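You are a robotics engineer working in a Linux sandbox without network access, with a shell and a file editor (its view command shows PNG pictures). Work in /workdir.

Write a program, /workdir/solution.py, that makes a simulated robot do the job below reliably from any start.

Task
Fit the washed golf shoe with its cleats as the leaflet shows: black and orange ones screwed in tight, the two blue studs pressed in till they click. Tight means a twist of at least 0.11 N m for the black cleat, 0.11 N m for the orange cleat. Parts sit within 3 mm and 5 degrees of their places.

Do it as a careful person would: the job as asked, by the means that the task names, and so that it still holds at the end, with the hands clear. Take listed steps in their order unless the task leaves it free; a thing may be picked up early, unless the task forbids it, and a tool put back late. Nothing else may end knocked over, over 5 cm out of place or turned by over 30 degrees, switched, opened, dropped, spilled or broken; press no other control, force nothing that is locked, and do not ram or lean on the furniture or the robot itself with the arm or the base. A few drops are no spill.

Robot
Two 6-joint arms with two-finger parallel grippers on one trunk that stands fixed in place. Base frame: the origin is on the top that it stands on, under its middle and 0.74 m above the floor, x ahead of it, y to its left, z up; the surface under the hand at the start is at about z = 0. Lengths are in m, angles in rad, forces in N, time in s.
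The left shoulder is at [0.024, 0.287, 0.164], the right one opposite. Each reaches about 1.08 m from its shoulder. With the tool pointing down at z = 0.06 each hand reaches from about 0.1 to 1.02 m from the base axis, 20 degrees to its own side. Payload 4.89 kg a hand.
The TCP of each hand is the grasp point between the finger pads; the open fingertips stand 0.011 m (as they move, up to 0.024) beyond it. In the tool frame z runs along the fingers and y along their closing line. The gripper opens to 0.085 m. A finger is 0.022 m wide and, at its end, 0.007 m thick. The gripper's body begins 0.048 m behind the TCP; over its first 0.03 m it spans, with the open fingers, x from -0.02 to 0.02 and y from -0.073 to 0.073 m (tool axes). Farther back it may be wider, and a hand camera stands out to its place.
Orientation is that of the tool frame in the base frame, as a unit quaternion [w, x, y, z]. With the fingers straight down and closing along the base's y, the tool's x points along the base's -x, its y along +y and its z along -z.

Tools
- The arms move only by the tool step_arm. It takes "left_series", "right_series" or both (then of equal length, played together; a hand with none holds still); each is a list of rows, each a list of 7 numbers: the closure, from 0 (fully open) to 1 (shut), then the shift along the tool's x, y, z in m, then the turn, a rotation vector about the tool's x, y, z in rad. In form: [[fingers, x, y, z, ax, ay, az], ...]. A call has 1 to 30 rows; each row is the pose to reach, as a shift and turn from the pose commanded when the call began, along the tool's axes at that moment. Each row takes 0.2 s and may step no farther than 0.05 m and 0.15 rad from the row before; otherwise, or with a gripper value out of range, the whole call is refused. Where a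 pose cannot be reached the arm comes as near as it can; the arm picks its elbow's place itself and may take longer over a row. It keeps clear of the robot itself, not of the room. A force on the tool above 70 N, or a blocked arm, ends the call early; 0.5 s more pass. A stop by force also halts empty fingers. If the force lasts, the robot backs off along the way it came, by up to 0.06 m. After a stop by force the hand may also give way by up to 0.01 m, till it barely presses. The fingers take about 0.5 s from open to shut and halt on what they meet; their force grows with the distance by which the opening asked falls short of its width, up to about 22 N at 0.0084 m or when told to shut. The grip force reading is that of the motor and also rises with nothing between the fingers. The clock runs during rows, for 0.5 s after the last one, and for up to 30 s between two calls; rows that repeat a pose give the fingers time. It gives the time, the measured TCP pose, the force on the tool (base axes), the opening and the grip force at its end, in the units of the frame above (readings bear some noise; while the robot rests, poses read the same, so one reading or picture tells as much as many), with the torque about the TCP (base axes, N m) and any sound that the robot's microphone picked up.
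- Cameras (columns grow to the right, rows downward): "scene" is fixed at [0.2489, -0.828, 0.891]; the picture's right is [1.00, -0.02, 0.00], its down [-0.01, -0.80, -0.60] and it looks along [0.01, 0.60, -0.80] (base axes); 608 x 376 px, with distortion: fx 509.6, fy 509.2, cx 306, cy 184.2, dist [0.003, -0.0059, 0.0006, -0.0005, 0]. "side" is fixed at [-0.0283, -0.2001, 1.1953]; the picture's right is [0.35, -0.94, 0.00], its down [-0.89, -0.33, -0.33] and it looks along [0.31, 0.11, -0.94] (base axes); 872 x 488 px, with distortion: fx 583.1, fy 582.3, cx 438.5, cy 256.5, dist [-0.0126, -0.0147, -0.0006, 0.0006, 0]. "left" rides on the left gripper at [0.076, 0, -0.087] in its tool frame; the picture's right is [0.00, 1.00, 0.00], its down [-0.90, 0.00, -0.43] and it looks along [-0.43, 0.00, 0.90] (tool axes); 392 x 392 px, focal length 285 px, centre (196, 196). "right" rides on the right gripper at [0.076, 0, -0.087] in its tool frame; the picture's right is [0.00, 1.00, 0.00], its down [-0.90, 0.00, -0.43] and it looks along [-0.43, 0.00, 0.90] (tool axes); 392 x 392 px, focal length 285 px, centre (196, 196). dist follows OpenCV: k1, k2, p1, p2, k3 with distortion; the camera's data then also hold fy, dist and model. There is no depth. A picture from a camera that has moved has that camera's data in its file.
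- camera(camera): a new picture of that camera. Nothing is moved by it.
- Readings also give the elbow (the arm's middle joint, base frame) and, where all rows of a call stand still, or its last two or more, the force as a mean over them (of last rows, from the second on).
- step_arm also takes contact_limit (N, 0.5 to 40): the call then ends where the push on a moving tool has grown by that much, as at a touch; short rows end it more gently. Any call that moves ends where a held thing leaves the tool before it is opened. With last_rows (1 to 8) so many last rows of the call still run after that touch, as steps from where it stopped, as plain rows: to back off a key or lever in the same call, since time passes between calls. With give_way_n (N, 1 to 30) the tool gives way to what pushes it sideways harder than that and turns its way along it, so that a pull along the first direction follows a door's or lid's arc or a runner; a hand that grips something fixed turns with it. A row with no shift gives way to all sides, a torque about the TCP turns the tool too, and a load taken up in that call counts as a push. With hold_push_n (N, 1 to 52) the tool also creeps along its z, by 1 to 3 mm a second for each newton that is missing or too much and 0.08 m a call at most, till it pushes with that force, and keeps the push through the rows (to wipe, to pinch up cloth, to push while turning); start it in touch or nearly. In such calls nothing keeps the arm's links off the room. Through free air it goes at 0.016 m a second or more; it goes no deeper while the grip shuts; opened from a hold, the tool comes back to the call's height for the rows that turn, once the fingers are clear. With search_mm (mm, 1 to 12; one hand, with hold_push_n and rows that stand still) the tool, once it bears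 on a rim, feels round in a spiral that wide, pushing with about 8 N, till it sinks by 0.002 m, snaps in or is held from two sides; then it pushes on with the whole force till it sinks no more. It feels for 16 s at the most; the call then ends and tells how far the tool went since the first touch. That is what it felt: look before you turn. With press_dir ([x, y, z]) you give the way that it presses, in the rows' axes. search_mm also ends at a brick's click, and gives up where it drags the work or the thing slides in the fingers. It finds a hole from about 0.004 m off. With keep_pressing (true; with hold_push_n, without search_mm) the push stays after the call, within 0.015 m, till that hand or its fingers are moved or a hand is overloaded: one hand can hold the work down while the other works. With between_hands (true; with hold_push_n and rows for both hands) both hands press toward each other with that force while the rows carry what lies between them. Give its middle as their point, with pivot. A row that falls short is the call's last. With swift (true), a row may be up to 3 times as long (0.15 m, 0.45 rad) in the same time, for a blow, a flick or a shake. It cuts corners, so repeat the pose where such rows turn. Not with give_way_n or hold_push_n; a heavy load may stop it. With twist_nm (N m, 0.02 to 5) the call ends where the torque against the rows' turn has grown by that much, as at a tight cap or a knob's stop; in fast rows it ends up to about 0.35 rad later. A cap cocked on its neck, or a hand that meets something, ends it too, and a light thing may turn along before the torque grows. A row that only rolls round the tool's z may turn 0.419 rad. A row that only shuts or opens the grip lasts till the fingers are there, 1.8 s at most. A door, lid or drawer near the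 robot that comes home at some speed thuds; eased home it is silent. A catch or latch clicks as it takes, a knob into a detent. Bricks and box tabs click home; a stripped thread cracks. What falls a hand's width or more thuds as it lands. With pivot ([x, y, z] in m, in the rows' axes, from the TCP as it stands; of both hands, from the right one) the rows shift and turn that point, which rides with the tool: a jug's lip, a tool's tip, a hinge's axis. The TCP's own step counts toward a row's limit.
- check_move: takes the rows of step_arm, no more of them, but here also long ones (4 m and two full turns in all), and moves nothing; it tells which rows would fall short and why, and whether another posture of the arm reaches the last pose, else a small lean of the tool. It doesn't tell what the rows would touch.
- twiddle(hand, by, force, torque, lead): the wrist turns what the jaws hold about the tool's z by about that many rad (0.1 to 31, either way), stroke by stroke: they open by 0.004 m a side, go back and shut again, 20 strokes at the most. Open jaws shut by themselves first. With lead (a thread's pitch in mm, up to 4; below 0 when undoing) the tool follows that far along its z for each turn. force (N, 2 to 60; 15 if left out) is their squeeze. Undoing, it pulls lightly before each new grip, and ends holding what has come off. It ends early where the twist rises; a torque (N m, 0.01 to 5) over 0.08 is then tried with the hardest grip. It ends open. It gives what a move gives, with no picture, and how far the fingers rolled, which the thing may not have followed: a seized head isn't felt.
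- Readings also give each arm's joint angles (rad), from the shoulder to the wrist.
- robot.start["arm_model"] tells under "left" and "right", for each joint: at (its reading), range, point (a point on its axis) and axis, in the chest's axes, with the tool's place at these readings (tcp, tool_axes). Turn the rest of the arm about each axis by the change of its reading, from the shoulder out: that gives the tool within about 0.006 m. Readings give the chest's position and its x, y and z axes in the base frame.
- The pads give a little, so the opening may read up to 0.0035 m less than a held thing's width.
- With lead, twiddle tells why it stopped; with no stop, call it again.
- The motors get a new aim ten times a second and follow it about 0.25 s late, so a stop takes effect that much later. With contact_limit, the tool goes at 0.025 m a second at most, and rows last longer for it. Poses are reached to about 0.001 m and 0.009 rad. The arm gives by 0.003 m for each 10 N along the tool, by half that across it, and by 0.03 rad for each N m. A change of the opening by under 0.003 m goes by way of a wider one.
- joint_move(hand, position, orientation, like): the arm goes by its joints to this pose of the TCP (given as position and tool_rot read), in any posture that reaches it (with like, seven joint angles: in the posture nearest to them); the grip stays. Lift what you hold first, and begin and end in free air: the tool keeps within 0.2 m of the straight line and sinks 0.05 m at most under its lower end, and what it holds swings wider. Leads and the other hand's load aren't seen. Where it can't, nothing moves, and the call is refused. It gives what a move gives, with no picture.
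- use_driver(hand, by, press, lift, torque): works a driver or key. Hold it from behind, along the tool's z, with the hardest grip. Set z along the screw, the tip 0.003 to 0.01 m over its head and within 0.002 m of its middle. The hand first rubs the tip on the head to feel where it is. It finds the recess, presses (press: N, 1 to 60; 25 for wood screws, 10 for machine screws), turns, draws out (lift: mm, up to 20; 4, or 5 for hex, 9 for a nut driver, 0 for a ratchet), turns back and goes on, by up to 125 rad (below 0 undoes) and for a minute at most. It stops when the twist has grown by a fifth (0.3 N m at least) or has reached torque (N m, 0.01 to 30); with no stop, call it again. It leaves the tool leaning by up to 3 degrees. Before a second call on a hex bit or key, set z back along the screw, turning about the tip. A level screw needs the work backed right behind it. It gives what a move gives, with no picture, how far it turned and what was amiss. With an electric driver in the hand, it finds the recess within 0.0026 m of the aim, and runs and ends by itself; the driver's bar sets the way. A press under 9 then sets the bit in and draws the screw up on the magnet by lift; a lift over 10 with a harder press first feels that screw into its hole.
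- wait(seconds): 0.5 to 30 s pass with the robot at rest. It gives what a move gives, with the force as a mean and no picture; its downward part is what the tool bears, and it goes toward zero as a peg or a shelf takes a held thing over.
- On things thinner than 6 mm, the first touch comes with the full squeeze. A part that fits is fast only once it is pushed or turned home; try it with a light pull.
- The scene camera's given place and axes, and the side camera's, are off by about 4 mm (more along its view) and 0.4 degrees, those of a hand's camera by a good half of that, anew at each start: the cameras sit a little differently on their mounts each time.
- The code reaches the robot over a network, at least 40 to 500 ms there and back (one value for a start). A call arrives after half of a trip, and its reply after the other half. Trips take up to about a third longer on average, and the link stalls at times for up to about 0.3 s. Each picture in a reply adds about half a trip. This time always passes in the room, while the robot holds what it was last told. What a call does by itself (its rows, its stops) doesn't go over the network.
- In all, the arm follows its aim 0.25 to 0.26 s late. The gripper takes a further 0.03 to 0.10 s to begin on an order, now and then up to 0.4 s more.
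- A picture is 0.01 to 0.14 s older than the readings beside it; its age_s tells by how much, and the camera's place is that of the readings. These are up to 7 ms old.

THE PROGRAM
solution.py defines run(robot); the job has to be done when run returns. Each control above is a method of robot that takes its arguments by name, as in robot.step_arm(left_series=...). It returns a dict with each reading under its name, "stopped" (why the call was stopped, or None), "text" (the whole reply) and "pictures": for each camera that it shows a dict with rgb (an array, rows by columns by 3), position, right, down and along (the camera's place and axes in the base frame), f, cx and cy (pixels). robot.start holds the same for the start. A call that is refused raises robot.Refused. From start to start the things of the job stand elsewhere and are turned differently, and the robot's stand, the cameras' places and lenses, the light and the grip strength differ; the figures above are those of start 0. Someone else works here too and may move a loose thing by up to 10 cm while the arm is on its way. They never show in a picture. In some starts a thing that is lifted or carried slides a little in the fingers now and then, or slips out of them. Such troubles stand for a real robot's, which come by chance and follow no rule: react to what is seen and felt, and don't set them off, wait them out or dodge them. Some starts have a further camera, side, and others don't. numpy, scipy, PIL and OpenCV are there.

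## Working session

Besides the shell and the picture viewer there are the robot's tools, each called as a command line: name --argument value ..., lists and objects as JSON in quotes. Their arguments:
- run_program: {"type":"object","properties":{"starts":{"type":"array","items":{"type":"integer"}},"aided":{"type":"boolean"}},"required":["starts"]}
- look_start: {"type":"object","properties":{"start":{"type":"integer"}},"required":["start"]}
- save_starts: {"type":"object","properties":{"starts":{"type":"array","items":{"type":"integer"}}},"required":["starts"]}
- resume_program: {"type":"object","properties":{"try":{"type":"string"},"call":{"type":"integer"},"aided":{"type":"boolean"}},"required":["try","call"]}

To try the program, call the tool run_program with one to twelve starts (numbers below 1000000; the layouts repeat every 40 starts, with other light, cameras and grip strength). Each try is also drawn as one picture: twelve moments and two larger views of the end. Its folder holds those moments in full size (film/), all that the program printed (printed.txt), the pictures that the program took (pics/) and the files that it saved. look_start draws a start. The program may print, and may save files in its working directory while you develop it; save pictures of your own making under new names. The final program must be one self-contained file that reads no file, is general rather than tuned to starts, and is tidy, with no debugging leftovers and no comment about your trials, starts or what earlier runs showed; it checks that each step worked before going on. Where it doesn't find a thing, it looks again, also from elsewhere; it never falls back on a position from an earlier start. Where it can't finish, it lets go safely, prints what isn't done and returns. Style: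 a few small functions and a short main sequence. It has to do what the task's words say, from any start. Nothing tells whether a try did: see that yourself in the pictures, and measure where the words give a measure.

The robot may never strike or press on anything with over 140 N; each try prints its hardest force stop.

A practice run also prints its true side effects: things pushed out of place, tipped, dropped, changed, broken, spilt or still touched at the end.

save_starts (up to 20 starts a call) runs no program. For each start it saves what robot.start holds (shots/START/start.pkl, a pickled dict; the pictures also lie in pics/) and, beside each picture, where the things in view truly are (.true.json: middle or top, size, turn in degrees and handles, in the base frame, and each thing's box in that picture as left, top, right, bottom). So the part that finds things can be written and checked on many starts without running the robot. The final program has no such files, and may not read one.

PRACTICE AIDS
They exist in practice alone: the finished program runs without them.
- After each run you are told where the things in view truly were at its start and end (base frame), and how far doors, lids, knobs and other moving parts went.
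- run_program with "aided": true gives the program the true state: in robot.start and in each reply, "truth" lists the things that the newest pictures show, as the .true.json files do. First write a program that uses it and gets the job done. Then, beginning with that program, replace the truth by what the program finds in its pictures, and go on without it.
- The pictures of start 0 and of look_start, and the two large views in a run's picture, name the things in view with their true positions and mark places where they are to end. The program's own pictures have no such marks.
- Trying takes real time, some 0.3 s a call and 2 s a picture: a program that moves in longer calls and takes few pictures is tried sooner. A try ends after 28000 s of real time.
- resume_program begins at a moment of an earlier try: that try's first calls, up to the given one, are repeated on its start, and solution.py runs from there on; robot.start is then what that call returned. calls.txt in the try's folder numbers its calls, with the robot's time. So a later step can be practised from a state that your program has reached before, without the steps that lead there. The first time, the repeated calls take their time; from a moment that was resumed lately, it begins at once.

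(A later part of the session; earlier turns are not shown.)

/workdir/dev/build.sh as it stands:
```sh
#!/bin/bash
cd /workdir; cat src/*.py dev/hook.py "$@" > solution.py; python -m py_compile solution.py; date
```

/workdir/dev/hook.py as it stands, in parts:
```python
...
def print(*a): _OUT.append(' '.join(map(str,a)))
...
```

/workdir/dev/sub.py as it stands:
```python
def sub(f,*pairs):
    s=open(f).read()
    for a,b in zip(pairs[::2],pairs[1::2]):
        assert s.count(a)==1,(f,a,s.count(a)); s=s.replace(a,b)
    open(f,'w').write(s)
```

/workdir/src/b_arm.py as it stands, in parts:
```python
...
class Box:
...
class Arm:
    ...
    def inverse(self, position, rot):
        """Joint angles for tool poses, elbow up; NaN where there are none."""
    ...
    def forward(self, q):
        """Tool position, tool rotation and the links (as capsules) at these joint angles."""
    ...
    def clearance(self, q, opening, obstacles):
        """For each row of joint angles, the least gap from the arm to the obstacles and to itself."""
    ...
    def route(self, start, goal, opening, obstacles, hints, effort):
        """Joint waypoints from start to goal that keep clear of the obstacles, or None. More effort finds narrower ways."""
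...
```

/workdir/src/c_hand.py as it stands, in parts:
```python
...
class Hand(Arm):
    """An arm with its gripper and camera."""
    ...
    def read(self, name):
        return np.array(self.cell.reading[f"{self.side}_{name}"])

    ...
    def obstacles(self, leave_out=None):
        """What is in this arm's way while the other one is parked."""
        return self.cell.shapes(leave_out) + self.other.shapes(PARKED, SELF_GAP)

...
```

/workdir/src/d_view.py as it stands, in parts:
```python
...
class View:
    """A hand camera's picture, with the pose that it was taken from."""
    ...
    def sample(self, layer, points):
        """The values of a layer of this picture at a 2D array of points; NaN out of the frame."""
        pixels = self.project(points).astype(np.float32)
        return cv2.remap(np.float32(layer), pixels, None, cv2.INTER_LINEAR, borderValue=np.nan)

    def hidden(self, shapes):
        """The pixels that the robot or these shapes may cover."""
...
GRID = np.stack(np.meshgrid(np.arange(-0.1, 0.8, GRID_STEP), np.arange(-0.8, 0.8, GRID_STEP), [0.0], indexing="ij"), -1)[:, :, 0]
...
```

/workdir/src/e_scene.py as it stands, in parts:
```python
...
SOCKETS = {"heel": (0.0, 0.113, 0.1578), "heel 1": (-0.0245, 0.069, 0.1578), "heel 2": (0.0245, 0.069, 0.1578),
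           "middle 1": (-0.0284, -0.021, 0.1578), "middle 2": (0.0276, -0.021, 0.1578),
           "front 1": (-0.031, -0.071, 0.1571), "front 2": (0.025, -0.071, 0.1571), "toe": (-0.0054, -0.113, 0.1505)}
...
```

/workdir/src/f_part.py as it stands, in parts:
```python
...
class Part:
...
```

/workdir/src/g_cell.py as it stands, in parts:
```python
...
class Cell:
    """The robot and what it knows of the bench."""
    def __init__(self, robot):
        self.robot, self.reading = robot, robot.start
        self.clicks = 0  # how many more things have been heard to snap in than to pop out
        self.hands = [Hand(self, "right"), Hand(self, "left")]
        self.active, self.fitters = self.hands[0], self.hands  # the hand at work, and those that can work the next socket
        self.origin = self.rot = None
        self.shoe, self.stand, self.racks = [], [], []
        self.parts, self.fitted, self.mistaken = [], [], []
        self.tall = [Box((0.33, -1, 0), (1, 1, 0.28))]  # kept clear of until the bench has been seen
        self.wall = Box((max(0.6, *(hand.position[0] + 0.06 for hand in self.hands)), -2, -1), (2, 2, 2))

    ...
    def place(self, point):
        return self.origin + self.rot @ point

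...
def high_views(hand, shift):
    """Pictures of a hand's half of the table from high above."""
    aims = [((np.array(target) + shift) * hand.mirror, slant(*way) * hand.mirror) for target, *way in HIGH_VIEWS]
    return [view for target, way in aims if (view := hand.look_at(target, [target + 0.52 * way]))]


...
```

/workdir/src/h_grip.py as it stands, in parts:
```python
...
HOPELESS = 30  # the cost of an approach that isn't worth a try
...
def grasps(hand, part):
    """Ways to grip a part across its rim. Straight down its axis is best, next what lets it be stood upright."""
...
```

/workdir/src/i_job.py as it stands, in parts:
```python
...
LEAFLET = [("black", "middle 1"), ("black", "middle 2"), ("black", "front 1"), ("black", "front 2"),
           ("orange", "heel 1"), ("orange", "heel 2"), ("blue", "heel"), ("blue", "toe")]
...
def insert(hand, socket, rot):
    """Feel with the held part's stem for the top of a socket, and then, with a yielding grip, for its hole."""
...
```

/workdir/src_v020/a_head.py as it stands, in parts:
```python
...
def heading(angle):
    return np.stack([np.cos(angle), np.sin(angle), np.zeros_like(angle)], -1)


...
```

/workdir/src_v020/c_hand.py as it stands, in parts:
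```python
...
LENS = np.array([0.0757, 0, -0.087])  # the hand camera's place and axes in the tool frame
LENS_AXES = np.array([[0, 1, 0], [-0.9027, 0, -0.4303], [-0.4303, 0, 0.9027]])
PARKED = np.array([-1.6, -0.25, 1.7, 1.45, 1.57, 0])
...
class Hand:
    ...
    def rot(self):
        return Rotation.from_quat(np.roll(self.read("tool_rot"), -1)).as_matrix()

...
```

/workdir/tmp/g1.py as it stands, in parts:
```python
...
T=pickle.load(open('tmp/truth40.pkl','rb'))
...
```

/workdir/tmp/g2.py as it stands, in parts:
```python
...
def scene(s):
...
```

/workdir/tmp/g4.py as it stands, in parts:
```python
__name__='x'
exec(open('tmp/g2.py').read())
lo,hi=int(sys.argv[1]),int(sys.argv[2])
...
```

```bash
cd /workdir && cat > tmp/g5.py <<'E'
__name__='x'
exec(open('tmp/g2.py').read())
for s,k in((24,4),(39,0),(39,3),(5,7),(6,1),(12,4)):
    cell=scene(s); p=cell.parts[k]
    order=['black','orange','blue']; cell.parts=[q for q in cell.parts if order.index(q.colour)>=order.index(p.colour)]
    if p.colour!='black': cell.fitted=[Part('black',cell.place(SOCKETS[n])+.0045*Z) for c,n in LEAFLET if order.index(c)<order.index(p.colour)]
    print(s,k,p.colour,p.centre,(p.centre-cell.origin)*1000)
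    for h in cell.hands:
        for o in [o for o in grasps(h,p) if o.cost<HOPELESS][:24:8]:
            q=h.inverse(o.standoff,o.rot); ob=h.obstacles(); t0=time.time()
            for e in range(4):
                if h.route(PARKED,q,.032,ob,[PARKED],e) is not None: break
            else: e='X'
            print('   ',h.side,'%.1f'%o.cost,o.rot[:,2],q,e,'%.0fs'%(time.time()-t0),'gap %.1f'%(1000*h.clearance(h.inverse(o.position,o.rot)[None],.032,h.obstacles(p))[0]))
E
timeout 560 python tmp/g5.py
```

```text
24 4 orange [0.15 0.04 0.01] [-59.  25.  10.]
    right 8.0 [ 0.65 -0.49 -0.58] [ 1.54  0.6   1.69  1.61  2.3  -0.66] X 14s gap -0.6
    right 8.3 [ 0.66 -0.51 -0.56] [ 1.54  0.62  1.66  1.56  2.31 -0.67] X 13s gap -0.8
    right 8.4 [ 0.67 -0.53 -0.51] [ 1.55  0.65  1.62  1.49  2.32 -0.62] X 13s gap -0.7
    left 8.5 [ 0.46 -0.18 -0.87] [ 1.27 -0.02  2.6   2.93  1.97  1.06] 0 0s gap 0.4
    left 9.0 [ 0.47 -0.17 -0.87] [ 1.28 -0.01  2.59  2.91  1.98  1.09] 0 0s gap -0.4
    left 9.2 [ 0.46 -0.19 -0.87] [ 1.27 -0.02  2.61  2.95  1.96  1.09] 0 0s gap -0.1
39 0 black [0.27 0.02 0.01] [ 12. -51.  10.]
    right 9.2 [-0.52  0.71 -0.47] [0.22 0.33 2.3  1.99 0.63 1.04] 0 1s gap 2.8
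    right 9.4 [-0.5   0.75 -0.43] [0.18 0.34 2.33 2.   0.59 0.98] 0 1s gap 2.1
    right 9.4 [-0.49  0.74 -0.45] [0.2  0.33 2.33 2.02 0.6  1.04] 0 1s gap 2.1
    left 12.6 [-0.81 -0.37 -0.47] [0.31 0.51 1.91 1.46 0.94 0.22] 1 1s gap -0.8
    left 13.2 [-0.32  0.81 -0.49] [ 0.94  0.84  1.24  1.04  1.79 -0.47] 0 1s gap 0.1
    left 13.6 [-0.8  -0.39 -0.46] [0.3  0.5  1.92 1.46 0.92 0.21] 1 1s gap -0.9
39 3 black [ 0.22 -0.04  0.01] [ -35. -104.   11.]
    right 10.0 [ 0.51  0.35 -0.78] [ 1.06  0.17  2.74  3.53  1.85 -0.31] 0 0s gap -0.3
    right 10.4 [ 0.53  0.36 -0.77] [ 1.07  0.21  2.75  3.59  1.87 -0.3 ] 0 0s gap -0.6
    right 10.6 [ 0.52  0.35 -0.77] [ 1.07  0.19  2.74  3.56  1.87 -0.3 ] 0 0s gap -0.7
    left 8.7 [ 0.37  0.55 -0.75] [ 1.28  0.52  1.7   1.7   2.11 -0.17] 0 1s gap 0.2
    left 9.0 [ 0.43  0.47 -0.77] [ 1.3   0.46  1.8   1.85  2.14 -0.28] 0 1s gap -0.2
    left 9.1 [ 0.34  0.59 -0.73] [ 1.27  0.55  1.65  1.63  2.09 -0.1 ] 0 1s gap -0.2
5 7 blue [ 0.26 -0.15  0.01] [  0. -66.   9.]
    right 7.5 [ 0.92 -0.06 -0.4 ] [ 1.4   0.65  2.7   3.59  2.72 -1.77] 1 3s gap 4.5
    right 7.6 [ 0.91 -0.08 -0.41] [ 1.4   0.63  2.69  3.52  2.72 -1.76] 1 3s gap 3.0
    right 7.7 [ 0.91 -0.12 -0.39] [ 1.41  0.58  2.67  3.34  2.74 -1.66] 1 3s gap 3.1
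    left 6.7 [-0.89 -0.19 -0.41] [0.63 0.81 1.38 1.21 0.83 0.44] 1 1s gap 5.2
    left 6.7 [-0.89 -0.21 -0.41] [0.62 0.8  1.4  1.23 0.81 0.43] 1 1s gap 4.6
    left 6.8 [-0.89 -0.2  -0.42] [0.62 0.8  1.4  1.23 0.82 0.48] 1 1s gap 4.4
6 1 black [ 0.08 -0.01  0.01] [-127.   71.   10.]
    right 6.5 [-0.17 -0.89 -0.41] [ 1.27  0.83  1.33  1.02  1.67 -0.07] 0 0s gap 2.5
    right 6.7 [-0.18 -0.89 -0.43] [ 1.26  0.81  1.35  1.03  1.67 -0.11] 1 1s gap 2.2
    right 6.7 [-0.17 -0.9  -0.39] [ 1.27  0.84  1.32  0.99  1.67 -0.04] 0 0s gap 2.3
    left 6.7 [-0.02  0.81 -0.59] [ 1.33  0.65  1.48  1.2   1.74 -0.07] 0 1s gap 3.2
    left 6.8 [-0.01  0.82 -0.57] [ 1.34  0.72  1.41  1.18  1.75 -0.13] 2 1s gap 2.4
    left 6.8 [-0.03  0.8  -0.6 ] [ 1.33  0.64  1.49  1.22  1.74 -0.05] 0 1s gap 3.1
12 4 orange [0.3  0.13 0.01] [-11. 211.  11.]
    right 6.4 [-0.02 -0.39 -0.92] [ 1.02  0.59  1.45  1.68  1.76 -0.49] 0 1s gap 0.4
    right 6.6 [-0.01 -0.34 -0.94] [ 1.01  0.56  1.5   1.75  1.74 -0.54] 0 1s gap 0.2
    right 6.7 [ 0.05 -0.41 -0.91] [ 1.05  0.59  1.46  1.69  1.82 -0.52] 0 1s gap 0.1
    left 6.3 [ 0.02 -0.35 -0.94] [ 0.27 -0.23  2.59  2.47  1.23 -1.28] 0 0s gap 0.4
    left 6.4 [-0.01 -0.34 -0.94] [ 0.26 -0.22  2.58  2.44  1.23 -1.27] 0 0s gap 0.2
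    left 6.5 [ 0.03 -0.35 -0.94] [ 0.24 -0.26  2.62  2.48  1.23 -1.29] 0 0s gap 0.2
```

```bash
cd /workdir && cat > tmp/hv.py <<'E'
__name__='x'
exec(open('tmp/g2.py').read())
allp=np.array([t['centre'] for s in T for t in (T[s] if isinstance(T,dict) else s) if t['name'] in('black cleat','orange cleat','blue push-in stud')])
print(allp.min(0),allp.max(0))
cell=Cell(R); cell.wall=Box((.6,-2,-1),(2,2,2)); views=[]
def setq(h,q):
    p,r,_=h.forward(q); cell.reading=dict(cell.reading); cell.reading.update({h.side+'_joint angles':np.insert(q,2,0),h.side+'_position':p,h.side+'_tool_rot':np.roll(Rotation.from_matrix(r).as_quat(),1),h.side+'_opening':.085})
for h in cell.hands: setq(h,PARKED)
print('park gap',[h.clearance(PARKED[None],.085,h.obstacles()) for h in cell.hands],cell.hands[0].position)
def reaches(self,q):
    setq(self.other,PARKED); path=self.route(self.joints,q,.085,self.obstacles(),[PARKED],0); print(self.side,q,None if path is None else len(path)); setq(self,q); return True
def look(self):
    ax=LENS_AXES@self.rot.T
    return View(dict(rgb=np.ones((392,392,3)),f=285,cx=196,cy=196,position=self.position+self.rot@LENS,right=ax[0],down=ax[1],along=ax[2]),self)
Hand.reaches=reaches; Hand.look=look
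for shift in (0*X,.05*Y,-.05*X,.06*heading(2.1),.06*heading(4.2),.06*heading(6.3)):
    v=[v for h in cell.hands for v in high_views(h,shift)] if not views else high_views(cell.hands[0],shift); print(len(v)); views=views or v
cov=np.sum([np.isfinite(v.sample(np.where(v.hidden([]),np.nan,1),GRID)) for v in views],0)
im=cv2.applyColorMap(np.uint8(cov*40),cv2.COLORMAP_VIRIDIS)
for p in allp: cv2.circle(im,(int((p[1]+.8)/.002),int((p[0]+.1)/.002)),2,(0,0,255),-1)
cv2.imwrite('tmp/cov.png',im[::-1,::-1])
c=cov[np.int32((allp[:,0]+.1)/.002),np.int32((allp[:,1]+.8)/.002)]; print(np.bincount(c))
E
timeout 500 python tmp/hv.py
```

```text
[-0.   -0.47  0.01] [0.51 0.46 0.02]
park gap [array([0.07]), array([0.07])] [-0.07 -0.22  0.47]
right [ 0.16 -0.21  1.6   1.1   1.77  0.21] 3
right [ 0.11 -0.17  1.61  0.79  1.72  0.24] 2
right [ 0.51 -0.04  1.41  1.05  1.4   0.47] 2
right [ 0.62  0.08  1.4   0.78  1.58 -0.55] 2
left [ 0.16 -0.21  1.6   1.1   1.76  0.22] 3
left [ 0.11 -0.17  1.61  0.79  1.72  0.25] 2
left [ 0.5  -0.04  1.41  1.05  1.4   0.48] 2
left [ 0.61  0.09  1.39  0.77  1.58 -0.54] 2
8
right [ 0.28 -0.14  1.54  1.09  1.73  0.33] 3
right [ 0.23 -0.11  1.56  0.78  1.65  0.34] 2
right [0.59 0.05 1.32 1.07 1.38 0.55] 2
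right [ 0.69  0.18  1.28  0.76  1.53 -0.49] 2
4
right [ 0.19 -0.31  1.67  1.07  1.76  0.24] 2
right [ 0.13 -0.28  1.69  0.76  1.71  0.25] 2
right [ 0.56 -0.12  1.48  1.05  1.39  0.52] 2
right [ 0.68  0.01  1.47  0.78  1.54 -0.5 ] 2
4
right [ 0.31 -0.2   1.58  1.07  1.73  0.35] 2
right [ 0.26 -0.17  1.61  0.77  1.64  0.35] 2
right [0.63 0.   1.37 1.08 1.37 0.59] 2
right [ 0.73  0.14  1.33  0.77  1.51 -0.46] 2
4
right [ 0.03 -0.33  1.69  1.1   1.8   0.08] 2
right [-0.02 -0.29  1.7   0.79  1.81  0.13] 2
right [ 0.43 -0.18  1.52  1.02  1.43  0.39] 2
right [ 0.24 -0.11  1.63  0.71  1.4   0.15] 2
4
right [ 0.14 -0.07  1.48  1.13  1.77  0.19] 2
right [ 0.1  -0.03  1.49  0.81  1.73  0.23] 2
right [0.45 0.07 1.29 1.04 1.42 0.42] 2
right [ 0.55  0.19  1.28  0.76  1.62 -0.6 ] 2
4
[  0   0  36  47 121  66  48]
```

View /workdir/tmp/cov.png

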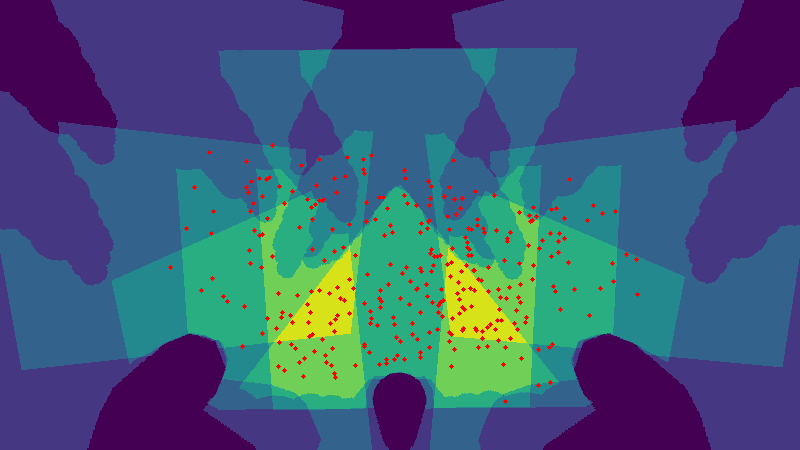

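```bash
cd /workdir && python - <<'E'
exec(open('dev/sub.py').read())
sub('src/g_cell.py','self.tall = [Box((0.33, -1, 0), (1, 1, 0.28))]  # kept clear of until the bench has been seen','self.tall = [Box((0.33, -1, 0), (1, 1, 0.28)), Box((0.16, -0.18, 0), (1, 0.18, 0.2))]  # till the bench has been seen')
E
dev/build.sh
cat > dev/final.sh <<'E'
#!/bin/bash
cd /workdir; cat src/*.py | grep -v '#DEV$' > solution.py; python -m py_compile solution.py; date
E
chmod +x dev/final.sh
```

```text
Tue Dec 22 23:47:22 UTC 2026
```

run_program --starts '[81,91,104]'

```text
start 81: the program ran to its end; ended at 1733 s after 549 calls; force stops 0; side effects: none; picture: runs/029_start81/film.png
truly, at the start (base frame, m): black cleat middle [0.085, -0.041, 0.01], turned -64.0 degrees; black cleat middle [0.304, 0.112, 0.01], turned -86.0 degrees; black cleat middle [0.308, -0.257, 0.01], turned -133.0 degrees; black cleat middle [0.158, -0.204, 0.01], turned 117.0 degrees; orange cleat middle [0.305, -0.136, 0.01], turned 8.0 degrees; orange cleat middle [0.001, -0.246, 0.01], turned -117.0 degrees; blue push-in stud middle [0.08, 0.026, 0.009], turned -48.0 degrees; blue push-in stud middle [0.322, -0.33, 0.009], turned -75.0 degrees; golf shoe middle [0.208, -0.131, 0.105], turned -90.0 degrees; stud rack middle [0.188, -0.395, 0.007], turned -90.0 degrees; leaflet middle [0.493, -0.422, 0.133], turned -84.0 degrees
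truly, at the end (base frame, m): black cleat middle [0.177, -0.202, 0.161], turned -17.0 degrees; black cleat middle [0.233, -0.202, 0.161], turned -91.0 degrees; black cleat middle [0.18, -0.152, 0.162], turned 78.0 degrees; black cleat middle [0.236, -0.152, 0.162], turned 24.0 degrees; orange cleat middle [0.232, -0.062, 0.162], turned 11.0 degrees; orange cleat middle [0.183, -0.062, 0.162], turned -93.0 degrees; blue push-in stud middle [0.203, -0.244, 0.154], turned -102.0 degrees; blue push-in stud middle [0.208, -0.018, 0.161], turned 16.0 degrees
Trying again: the black part has slipped out of the fingers.
Trying again: the orange part has slipped out of the fingers.
All cleats and studs are fitted.

start 91: the program ran to its end; ended at 1416 s after 391 calls; force stops 0; side effects: none; picture: runs/029_start91/film.png
truly, at the start (base frame, m): black cleat middle [0.082, 0.191, 0.01], turned -144.0 degrees; black cleat middle [0.452, 0.07, 0.01], turned -156.0 degrees; black cleat middle [0.334, 0.014, 0.01], turned 32.0 degrees; black cleat middle [0.23, -0.241, 0.01], turned -160.0 degrees; orange cleat middle [0.459, -0.009, 0.01], turned 74.0 degrees; orange cleat middle [0.144, -0.175, 0.01], turned -83.0 degrees; blue push-in stud middle [0.069, 0.137, 0.009], turned 40.0 degrees; blue push-in stud middle [0.217, -0.312, 0.009], turned 164.0 degrees; golf shoe middle [0.258, -0.131, 0.105], turned -90.0 degrees; shoelace carton middle [0.568, 0.44, 0.03], turned -97.0 degrees
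truly, at the end (base frame, m): black cleat middle [0.286, -0.152, 0.162], turned 158.0 degrees; black cleat middle [0.23, -0.152, 0.162], turned 177.0 degrees; black cleat middle [0.283, -0.202, 0.161], turned 100.0 degrees; black cleat middle [0.227, -0.202, 0.161], turned -101.0 degrees; orange cleat middle [0.233, -0.062, 0.162], turned 93.0 degrees; orange cleat middle [0.282, -0.062, 0.162], turned -72.0 degrees; blue push-in stud middle [0.258, -0.018, 0.161], turned 40.0 degrees; blue push-in stud middle [0.253, -0.244, 0.154], turned 93.0 degrees
Trying again: no hand can get there.
All cleats and studs are fitted.

start 104: the program ran to its end; ended at 3629 s after 1020 calls; force stops 0; side effects: none; picture: runs/029_start104/film.png
truly, at the start (base frame, m): black cleat middle [0.299, 0.301, 0.01], turned 26.0 degrees; black cleat middle [0.067, 0.243, 0.01], turned 175.0 degrees; black cleat middle [0.286, -0.303, 0.01], turned -170.0 degrees; black cleat middle [0.072, 0.041, 0.01], turned 173.0 degrees; orange cleat middle [0.149, 0.044, 0.01], turned -173.0 degrees; orange cleat middle [0.274, -0.103, 0.01], turned -81.0 degrees; blue push-in stud middle [0.289, 0.089, 0.009], turned -48.0 degrees; blue push-in stud middle [0.22, -0.127, 0.009], turned 10.0 degrees; leaflet middle [0.475, -0.325, 0.133], turned -80.0 degrees
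truly, at the end (base frame, m): black cleat middle [0.177, -0.052, 0.161], turned -46.0 degrees; black cleat middle [0.18, -0.002, 0.162], turned 170.0 degrees; black cleat middle [0.236, -0.002, 0.162], turned -153.0 degrees; black cleat middle [0.233, -0.052, 0.161], turned -100.0 degrees; orange cleat middle [0.232, 0.088, 0.162], turned 154.0 degrees; orange cleat middle [0.183, 0.088, 0.162], turned -115.0 degrees; blue push-in stud middle [0.208, 0.132, 0.161], turned -34.0 degrees; blue push-in stud middle [0.203, -0.094, 0.154], turned -114.0 degrees
Trying again: the black part has slipped out of the fingers.
Trying again: no hand can get there.
Trying again: no hand can get there.
Trying again: the black part has been moved.
Trying again: the black part has been moved.
Trying again: the black part has been moved.
Trying again: the black part has been moved.
Trying again: the blue part has slipped out of the fingers.
All cleats and studs are fitted.
```

```bash
cd /workdir; grep -v "shows\|settled\|gripped" runs/029_start104/out.txt | cut -c1-230 | head -120
```

```text
shoe 0.3922574
leaflet 0.7660821 [ 0.4 -0.4  0. ] 10.999999999999998
carton 0.73593295 [0.5 0.5 0. ]
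calib [-1.9 -1.  -0.1  0.6  0.1 -0.8 -7.9  1.9 -1.3 -2.   4.   3.3 -0.1  2.9 -0.5 -1.5 -5. ] 3680 0.18169370927212986
rack 0.8522883 [0.2 0.3 0. ] 0.0
rack 0.8139965 [ 0.2 -0.2  0. ] 0.0
parts bla [72 42 11] 0.98; bla [ 286 -301   11] 0.97; bla [ 68 244  11] 0.95; bla [298 300  11] 0.89; ora [ 274 -101   11] 1.06; ora [148  44  11] 1.02; blu [290  88  11] 1.04; blu [ 220 -125   11] 1.04;
== black [179.7  -2.  157.7] t=111.3
  fit black [ 67.4 242.9  10.4] tilt 1 score 0.69 22 2 
  close_in right cost 1.6 at [ 67.4 242.9  32.9] z [  -0.    0. -100.] t=153.7
  close_in right cost 1.0 at [179.7  -2.  190.2] z [   0.    0. -100.] t=170.6
  feel [0.4 0.4 0.1] f [-0.8 -0.5  1.2]
  feel [-0.   0.1 -2.4] f [-0.8  0.1  0.4]
   [77|261.5] twid fingers rolled: 18.64 strokes: 9 stopped: the twist at the wrist rose to the torque asked for
  screwed [179.4  -2.  185. ] 0.0347
  fit black [181.   -0.1 161.2] tilt 1 score 0.67 27 2 
== black [235.7  -2.  157.7] t=274.2
  fit black [288.8 300.8   0.7] tilt 54 score -18.32 29 2 
parts bla [72 42 11] 0.98; bla [ 286 -301   11] 0.97; ora [ 274 -101   11] 1.06; ora [148  44  11] 1.02; blu [290  88  11] 1.04; blu [ 220 -125   11] 1.04; bla [282 242  11] 0.98; bla [ 284 -439   11] 0.80; bla [554  54  11] 0.76;
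  fit black [ 286.4 -302.7   10.8] tilt 1 score 0.65 34 2 
  close_in left cost 1.5 at [ 286.4 -302.7   33.3] z [  -0.    0. -100.] t=359.5
  close_in left cost 1.1 at [235.7  -2.  190.2] z [   0.    0. -100.] t=381.1
  feel [-0.2 -0.3  0.3] f [-0.2  0.4  0.5]
  feel [-0.5  0.1 -2.3] f [-0.1 -1.1 -0.1]
   [129|473.1] twid fingers rolled: 18.57 strokes: 9 stopped: the twist at the wrist rose to the torque asked for
  screwed [235.3  -1.7 186.4] 0.0347
  fit black [235.7  -1.9 162.4] tilt 4 score 0.59 39 2 
== black [177.1 -52.  157. ] t=485.3
  fit black [282.7 243.   10.5] tilt 1 score 0.57 41 2 
  close_in left cost 1.2 at [282.8 243.1  33. ] z [  -0.   -0. -100.] t=507.7
  close_in left cost 1.1 at [177.1 -52.  189.5] z [   0.    0. -100.] t=530.2
  feel [0.3 0.2 0.5] f [-0.4  0.1  0.7]
  feel [-0.3 -0.2 -2.7] f [-0.6 -0.2  0.1]
   [165|628.2] twid fingers rolled: 19.007 strokes: 9 stopped: the twist at the wrist rose to the torque asked for
  screwed [176.5 -51.9 185.1] 0.0349
  fit black [177.1 -52.1 162. ] tilt 1 score 0.61 46 2 
== black [233.1 -52.  157. ] t=641.3
  fit black [72.4 41.4 10.2] tilt 1 score 0.72 48 2 
   effort 2 5
  close_in right cost 5.4 at [71.3 50.3 30. ] z [  6.9 -56.9 -81.9] t=674.6
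   effort 2 5
   [186|697.2] step heard: thud
   [187|698.2] step stopped in row 2 (right hand): the held thing left the tool; the commanded pose is now the measured one
   the right arm was held up on its way
Trying again: the black part has slipped out of the fingers.
parts ora [ 274 -101   11] 1.06; ora [148  44  11] 1.02; blu [290  88  11] 1.04; blu [ 220 -125   11] 1.04; bla [ 284 -439   11] 0.80; bla [554  54  11] 0.76; bla [356 -59  11] 0.54; bla [ 110 -487   11] 0.49; bla [420 168  11] 0.
  fit black [235.7  -2.  162.7] tilt 2 score 0.59 55 2 
parts ora [ 274 -101   11] 1.06; ora [148  44  11] 1.02; blu [290  88  11] 1.04; blu [ 220 -125   11] 1.04; bla [ 284 -439   11] 0.80; bla [554  54  11] 0.76; bla [356 -59  11] 0.54; bla [ 110 -487   11] 0.49; bla [420 168  11] 0.
  fit black [ 274.8 -438.     1.6] tilt 124 score -46.77 60 2 
parts ora [ 274 -101   11] 1.06; ora [148  44  11] 1.02; blu [290  88  11] 1.04; blu [ 220 -125   11] 1.04; bla [554  54  11] 0.76; bla [356 -59  11] 0.54; bla [ 110 -487   11] 0.49; bla [420 168  11] 0.68; bla [ 374 -379   11] 0.
  fit black [ 118.3 -202.1   37. ] tilt 144 score -0.11 65 2 
parts ora [ 274 -101   11] 1.06; ora [148  44  11] 1.02; blu [290  88  11] 1.04; blu [ 220 -125   11] 1.04; bla [554  54  11] 0.76; bla [356 -59  11] 0.54; bla [ 110 -487   11] 0.49; bla [420 168  11] 0.68; bla [ 374 -379   11] 0.
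  fit black [ 392.4 -413.5   27.6] tilt 39 score 0.35 70 2 
  fit black [ 403.2 -405.2   11.5] tilt 155 score 0.32 70 3 
Trying again: no hand can get there.
  fit black [ 405.1 -406.    28.4] tilt 26 score 0.30 73 2 
  fit black [ 413.  -409.8   25.6] tilt 19 score 0.26 73 3 
Trying again: no hand can get there.
  fit black [501.6 262.4   0.1] tilt 52 score -60.26 76 2 
  fit black [ 360.6 -529.2   -3.2] tilt 83 score -73.71 78 2 
  fit black [498.4 304.8   1. ] tilt 70 score -82.48 80 2 
  fit black [568.8  55.7  -2.7] tilt 45 score -37.33 82 2 
  fit black [ 403.6 -409.7   41.4] tilt 139 score 0.28 84 2 
  fit black [ 417.1 -400.    43. ] tilt 26 score 0.26 84 3 
  close_in left cost 27.2 at [ 402.6 -405.6   59.5] z [ 79.6  17.9 -57.8] t=1087.3
Trying again: the black part has been moved.
  fit black [239.2 -75.3 166.3] tilt 134 score -0.24 88 2 
  fit black [ 406.5 -398.6   55.9] tilt 32 score 0.25 90 2 
  fit black [ 410.  -398.1   58.8] tilt 19 score 0.25 90 3 
  close_in right cost 5.7 at [ 406.8 -404.3   80.9] z [  8.   26.2 -96.2] t=1141.8
Trying again: the black part has been moved.
  fit black [412.  176.5   3.3] tilt 125 score -16.93 94 2 
  fit black [ 400.  -387.1   62.3] tilt 47 score -0.52 96 2 
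parts ora [ 274 -101   11] 1.06; ora [148  44  11] 1.02; blu [290  88  11] 1.04; blu [ 220 -125   11] 1.04; bla [356 -59  11] 0.54; bla [ 110 -487   11] 0.49; bla [ 374 -379   11] 0.52; bla [192 -19 163] 0.61; bla [198  24 163] 0.
  fit black [274.5 718.4   1.4] tilt 55 score -22.18 101 2 
  fit black [179.9  -1.9 162.8] tilt 1 score 0.60 103 2 
  fit black [199.3  11.9 175.1] tilt 142 score -0.03 105 2 
  fit black [348.4 -51.4   1.9] tilt 49 score -25.65 107 2 
  fit black [ 389.9 -376.7   26.4] tilt 124 score 0.32 109 2 
  fit black [ 389.8 -375.3   26.5] tilt 124 score 0.31 109 3 
  close_in left cost 7.9 at [ 376.6 -377.9   44.2] z [ 72.   13.7 -68. ] t=1353.5
Trying again: the black part has been moved.
  fit black [ 388.4 -375.3   46.8] tilt 88 score 0.33 113 2 
  fit black [ 391.  -371.3   49. ] tilt 45 score 0.30 113 3 
  close_in right cost 4.7 at [ 387. -380.   69.] z [ 22.5  38.  -89.7] t=1394.0
Trying again: the black part has been moved.
  fit black [ 414.5 -365.7   45.3] tilt 66 score 0.25 117 2 
  fit black [ 411.7 -367.4   47.2] tilt 104 score 0.24 117 3 
parts ora [ 274 -101   11] 1.06; ora [148  44  11] 1.02; blu [290  88  11] 1.04; blu [ 220 -125   11] 1.04; bla [ 110 -487   11] 0.49; bla [246 -21 163] 0.52;
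  fit black [235.8  -2.2 162.9] tilt 2 score 0.66 123 2 
  fit black [ 116.  -470.2   38. ] tilt 7 score 0.20 125 2 
  fit black [ 104.6 -473.7   29.2] tilt 12 score 0.18 125 3 
  fit black [212.5 171.4   5.4] tilt 48 score 0.16 128 2 
  fit black [208.6 171.8   3.4] tilt 4 score 0.20 128 3 
  fit black [214.1  38.2  13.9] tilt 112 score 0.16 131 2 
  fit black [219.9  39.6   9.7] tilt 132 score 0.19 131 3 
  fit black [175.7  60.1  14. ] tilt 135 score 0.12 134 2 
  fit black [175.2  68.    2.2] tilt 131 score 0.18 134 3 
  fit black [171.3 106.3  10.4] tilt 162 score 0.20 137 2 
  fit black [166.2 101.8  11.9] tilt 132 score 0.21 137 3 
  fit black [177.3 142.8   8. ] tilt 138 score 0.15 140 2 
  fit black [177.2 144.6   7.9] tilt 137 score 0.11 140 3 
  fit black [242.8  63.2  14.5] tilt 9 score 0.09 143 2 
  fit black [259.4 105.4  21.1] tilt 120 score 0.24 145 2 
  fit black [252.1 106.   24.2] tilt 22 score 0.14 145 3 
  fit black [243.1 134.2  14.1] tilt 136 score 0.15 148 2 
  fit black [243.9 139.3  14.6] tilt 133 score 0.10 148 3 
leaflet 0.78455186 [ 0.4 -0.3  0. ] 8.0
carton 0.89380586 [0.5 0.6 0. ]
rack 0.8508033 [0.2 0.3 0. ] 0.0
rack 0.82847184 [ 0.2 -0.2  0. ] 0.0
parts ora [ 274 -101   11] 1.06; ora [148  44  11] 1.02; blu [290  88  11] 1.04; blu [ 220 -125   11] 1.04; bla [214 296  11] 0.65; bla [-77 452  11] 0.44; bla [ 392 -555   11] 0.39; bla [ 374 -613   11] 0.35;
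parts ora [ 274 -101   11] 1.06; ora [148  44  11] 1.02; blu [290  88  11] 1.04; blu [ 220 -125   11] 1.04; bla [214 296  11] 0.65; bla [-77 452  11] 0.44; bla [ 392 -555   11] 0.39; bla [ 374 -613   11] 0.35;
parts ora [ 274 -101   11] 1.06; ora [148  44  11] 1.02; blu [290  88  11] 1.04; blu [ 220 -125   11] 1.04; bla [214 296  11] 0.65; bla [-77 452  11] 0.44; bla [ 392 -555   11] 0.39; bla [ 374 -613   11] 0.35;
parts ora [ 274 -101   11] 1.06; ora [148  44  11] 1.02; blu [290  88  11] 1.04; blu [ 220 -125   11] 1.04; bla [214 296  11] 0.65; bla [-77 452  11] 0.44; bla [ 392 -555   11] 0.39; bla [ 374 -613   11] 0.35;
parts ora [ 274 -101   11] 1.06; ora [148  44  11] 1.02; blu [290  88  11] 1.04; blu [ 220 -125   11] 1.04; bla [214 296  11] 0.65; bla [-77 452  11] 0.44; bla [ 392 -555   11] 0.39; bla [ 374 -613   11] 0.35; bla [170 134 163] 0.
parts ora [ 274 -101   11] 1.06; ora [148  44  11] 1.02; blu [290  88  11] 1.04; blu [ 220 -125   11] 1.04; bla [214 296  11] 0.65; bla [-77 452  11] 0.44; bla [ 392 -555   11] 0.39; bla [ 374 -613   11] 0.35; bla [170 134 163] 0.
parts ora [ 274 -101   11] 1.06; ora [148  44  11] 1.02; blu [290  88  11] 1.04; blu [ 220 -125   11] 1.04; bla [214 296  11] 0.65; bla [-77 452  11] 0.44; bla [ 392 -555   11] 0.39; bla [ 374 -613   11] 0.35; bla [170 134 163] 0.
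parts ora [ 274 -101   11] 1.06; ora [148  44  11] 1.02; blu [290  88  11] 1.04; blu [ 220 -125   11] 1.04; bla [214 296  11] 0.65; bla [-77 452  11] 0.44; bla [ 392 -555   11] 0.39; bla [ 374 -613   11] 0.35; bla [170 134 163] 0.
parts ora [ 274 -101   11] 1.06; ora [148  44  11] 1.02; blu [290  88  11] 1.04; blu [ 220 -125   11] 1.04; bla [214 296  11] 0.65; bla [-77 452  11] 0.44; bla [ 392 -555   11] 0.39; bla [ 374 -613   11] 0.35; bla [170 134 163] 0.
```

```bash
cd /workdir && grep -n "no hand" -B12 -A6 runs/029_start91/out.txt | cut -c1-220; grep -h "feel\|leant" runs/029_start{81,91}/out.txt | cut -c1-100 | head -60
```

```text
29-   effort 3 5
30-  close_in left cost 6.2 at [ 215.9 -241.6   27.9] z [ 81.7   5.6 -57.3] t=308.4
31-    shows 31 off 0.4 [0.2 0.6 1.5] score 0.70
32-  settled [-0.  -0.1 -0.3]
33-  gripped 23.7 load [-6.3  0.  21.2] [ 0.8  0.  -0.6] 32 
34-   effort 2 6
35-   [98|330.6] step left hand out of reach, approached as far as the arm can: row 11 (row 11: the arm would meet the robot's body; short by 0.005 m and 0.017 rad)
36-   the left arm was held up on its way
37-   [99|332.3] step left hand out of reach, approached as far as the arm can: row 1 (row 1: the arm would meet the robot's body; short by 0.022 m and 0.087 rad)
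38-   the left arm was held up on its way
39-   [100|335.1] step left hand out of reach, approached as far as the arm can: row 1 (row 1: the arm would meet the robot's body; short by 0.022 m and 0.087 rad)
40-   the left arm was held up on its way
41:Trying again: no hand can get there.
42-  close_in left cost 1.5 at [366.9 238.1  27.3] z [-41.   71.  -57.3] t=343.7
43-  put down [-0.3 -0.1 -0.1] tilt 0
44-  fit black [ 82.  190.9  10.3] tilt 0 score 0.67 33 2 
45-  close_in right cost 1.5 at [ 82.  190.9  32.8] z [   0.    0. -100.] t=378.8
46-    shows 35 off 0.1 [-0.1 -0.   0.1] score 0.73
47-  settled [ 0.2 -0.1 -0.1]
  feel [-0.   0.3  1.2] f [ 0.4 -0.2  0.5]
  feel [ 0.1 -0.1 -2.3] f [ 1.   0.  -1.6]
  feel [0.3 0.1 0.7] f [-1.3  0.4  0.2]
  feel [ 0.1 -0.2 -1.3] f [ 0.  -0.3  0. ]
  feel [ 0.  -0.1 -0.5] f [-0.3  0.5  0.3]
  feel [ 0.7 -1.   2.8] f [-0.4  0.3  0.6]
  feel [-0.9 -0.1  3.1] f [-5.4 -0.3  4.2]
  feel [0.4 0.3 5.3] f [2.5 2.1 0.7]
  feel [ 0.1 -0.   3.6] f [ 0.4  0.5 -0.9]
  feel [0.1 0.  3.6] f [0.2 0.5 0.4]
  feel [0.3 1.1 0.6] f [0.3 0.3 0.1]
  feel [ 0.3  0.2 -2.5] f [0.  0.4 0.2]
  feel [-0.1  0.4  0.6] f [-0.2  0.1 -0.1]
  feel [ 0.2  0.  -2.5] f [-0.7 -0.3  0.9]
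  feel [-0.5 -0.   0.9] f [0.3 0.  0.2]
  feel [ 0.1  0.3 -2.8] f [1.1 0.2 0.7]
  feel [-0.8 -0.4  4. ] f [-0.3  0.2  0.7]
  feel [ 0.8 -1.  -0.4] f [-0.3  0.5 -0.5]
  feel [-0.1  0.7  0.3] f [ 0.1 -0.1  0.2]
  feel [ 0.4  0.3 -5.7] f [ 0.1 -0.2  0.5]
  feel [-0.7  0.1  0.8] f [-1.5  0.2  0.4]
  feel [ 0.2  0.1 -5.8] f [ 0.8 -1.4  0. ]
  feel [ 0.2 -0.2  0.1] f [-0.5 -0.7  0.2]
  feel [ 0.2 -0.  -2.2] f [-1.1  0.4 -0.5]
  feel [ 0.1 -0.4  0.1] f [-0.6  0.   0.9]
  feel [ 0.1 -0.  -2.1] f [-0.1  0.   0.7]
  feel [-0.1  0.6  0.4] f [0.1 0.4 1.6]
  feel [-0.   0.  -2.4] f [-0.2  0.2 -0.1]
  feel [-0.4  0.4 -0.1] f [-0.3 -0.4 -0.3]
  feel [-0.1  0.4 -2.3] f [1.9 0.2 0.5]
  feel [-0.   0.2  0.2] f [0.3 0.1 0.4]
  feel [-0.   0.2 -2.5] f [-0.4  0.1  0.9]
  feel [-0.   0.2  0.2] f [-0.1 -0.4  0.5]
  feel [-0.2  0.2 -2.4] f [0.  0.2 0. ]
  feel [-0.3 -0.2 -0.1] f [-0.3 -0.5  1.1]
  feel [-0.3  0.  -5.6] f [-0.9  0.1 -2.2]
  feel [-0.2  0.   0.1] f [0.5 0.5 0.6]
  feel [ 0.2  0.2 -5.6] f [-0.5  1.4 -0.5]
```

```bash
cd /workdir && grep -n "feel \[ 0.1 -0.2 -1.3" -B8 -A22 runs/029_start81/out.txt | cut -c1-200;  grep -n "feel \[-0.8 -0.4  4" -B8 -A14 runs/029_start81/out.txt | cut -c1-200
```

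```text
41-  fit black [350.9 -75.8  10.1] tilt 1 score 0.69 42 2 
42-  close_in left cost 1.1 at [350.9 -75.8  32.6] z [   0.    0. -100.] t=420.8
43-    shows 44 off 0.3 [-0.3  0.1  0.1] score 0.81
44-  settled [0.5 0.3 0.4]
45-  gripped 23.7 load [ 0.2  0.  22.8] [-0.  0. -1.] 45 
46-  close_in left cost 1.0 at [ 235.5 -152.   189.9] z [   0.    0. -100.] t=438.9
47-    shows 46 off 0.4 [-0.   0.9  3. ] score 0.65
48-  feel [0.3 0.1 0.7] f [-1.3  0.4  0.2]
49:  feel [ 0.1 -0.2 -1.3] f [ 0.  -0.3  0. ]
50-  feel [ 0.  -0.1 -0.5] f [-0.3  0.5  0.3]
51-  feel [ 0.7 -1.   2.8] f [-0.4  0.3  0.6]
52-  feel [-0.9 -0.1  3.1] f [-5.4 -0.3  4.2]
53-   [190|488.5] step stopped in row 4 (left hand): the held thing left the tool; the commanded pose is now the measured one
54-  feel [0.4 0.3 5.3] f [2.5 2.1 0.7]
55-  feel [ 0.1 -0.   3.6] f [ 0.4  0.5 -0.9]
56-  feel [0.1 0.  3.6] f [0.2 0.5 0.4]
57-Trying again: the black part has slipped out of the fingers.
58-parts bla [304 112  11] 0.79; ora [ 304 -135   11] 1.06; ora [   2 -245   11] 1.05; blu [ 322 -327   11] 1.04; blu [80 26 11] 1.01; bla [328 219  11] 1.00; bla [324 294  11] 0.83; bla [ 328 -551   
59-  fit black [ 235.6 -152.   165.3] tilt 0 score 0.62 50 2 
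60-  close_in left cost 1.3 at [ 235.6 -152.   187.8] z [   0.    0. -100.] t=559.2
61-   [226|641.7] twid fingers rolled: 18.815 strokes: 9 stopped: the twist at the wrist rose to the torque asked for
62-  screwed [ 235.8 -151.9  186.3] 0.0352
63-  fit black [ 235.5 -152.3  162.6] tilt 1 score 0.61 52 2 
64-== black [ 177.  -202.1  156.7] t=662.3
65-  fit black [325.6 307.7  -0.1] tilt 131 score -15.08 54 2 
66-parts bla [304 112  11] 0.79; ora [ 304 -135   11] 1.06; ora [   2 -245   11] 1.05; blu [ 322 -327   11] 1.04; blu [80 26 11] 1.01; bla [328 219  11] 1.00; bla [ 328 -551   11] 0.82; bla [ 304 -683
67-  fit black [ 329.2 -564.5   -3.7] tilt 102 score -64.78 59 2 
68-parts bla [304 112  11] 0.79; ora [ 304 -135   11] 1.06; ora [   2 -245   11] 1.05; blu [ 322 -327   11] 1.04; blu [80 26 11] 1.01; bla [328 219  11] 1.00; bla [ 304 -683   11] 0.76; bla [298 416  
69-  fit black [327.7 218.9  10.4] tilt 0 score 0.66 64 2 
70-  close_in right cost 1.6 at [327.7 218.9  32.9] z [  -0.   -0. -100.] t=784.7
71-    shows 66 off 0.1 [-0.1 -0.   0.3] score 0.75
118-  put down [0.7 1.7 0. ] tilt 0
119-  fit orange [ 360.5 -108.9   10.1] tilt 0 score 0.64 89 2 
120-  close_in left cost 1.8 at [ 360.5 -108.9   32.6] z [   0.   -0. -100.] t=1320.0
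121-    shows 91 off 0.1 [-0.1 -0.1 -2.8] score 0.81
122-  settled [-0.  -0.1 -0.3]
123-  gripped 23.2 load [ 0.   0.  23.1] [ 0. -0. -1.] 92 
124-  close_in left cost 1.0 at [232.2 -62.  189.9] z [   0.    0. -100.] t=1333.7
125-    shows 93 off 1.4 [ 0.5 -1.8 -2.8] score 0.54
126:  feel [-0.8 -0.4  4. ] f [-0.3  0.2  0.7]
127-  feel [ 0.8 -1.  -0.4] f [-0.3  0.5 -0.5]
128-Trying again: the orange part has slipped out of the fingers.
129-parts blu [ 322 -327   11] 1.04; blu [80 26 11] 1.01; bla [ 304 -683   11] 0.76; bla [298 416  11] 0.73; bla [256 560  11] 0.68; bla [ 408 -269   11] 0.77; bla [ 408 -213   11] 0.59; bla [356  66 
130-  fit orange [232.2 -61.8 165.4] tilt 3 score 0.59 97 2 
131-  close_in right cost 1.3 at [232.2 -62.1 187.9] z [   0.    0. -100.] t=1397.8
132-   [445|1482.4] twid fingers rolled: 18.832 strokes: 9 stopped: the twist at the wrist rose to the torque asked for
133-  screwed [232.2 -62.  184.7] 0.0353
134-  fit orange [232.6 -62.1 162.4] tilt 2 score 0.65 99 2 
135-== blue [207.6 -18.1 157.4] t=1494.1
136-  fit blue [79.6 26.4  8.6] tilt 5 score 0.69 101 2 
137-  close_in right cost 5.2 at [82.9 32.1 29.4] z [-21.5 -36.4 -90.6] t=1518.1
138-    shows 103 off 0.5 [ 0.2 -0.5  0. ] score 0.66
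139-  settled [ 0.2  0.4 -0.3]
140-  gripped 17.7 load [-2.2  0.  21.6] [ 0.4 -0.  -0.9] 104 
```

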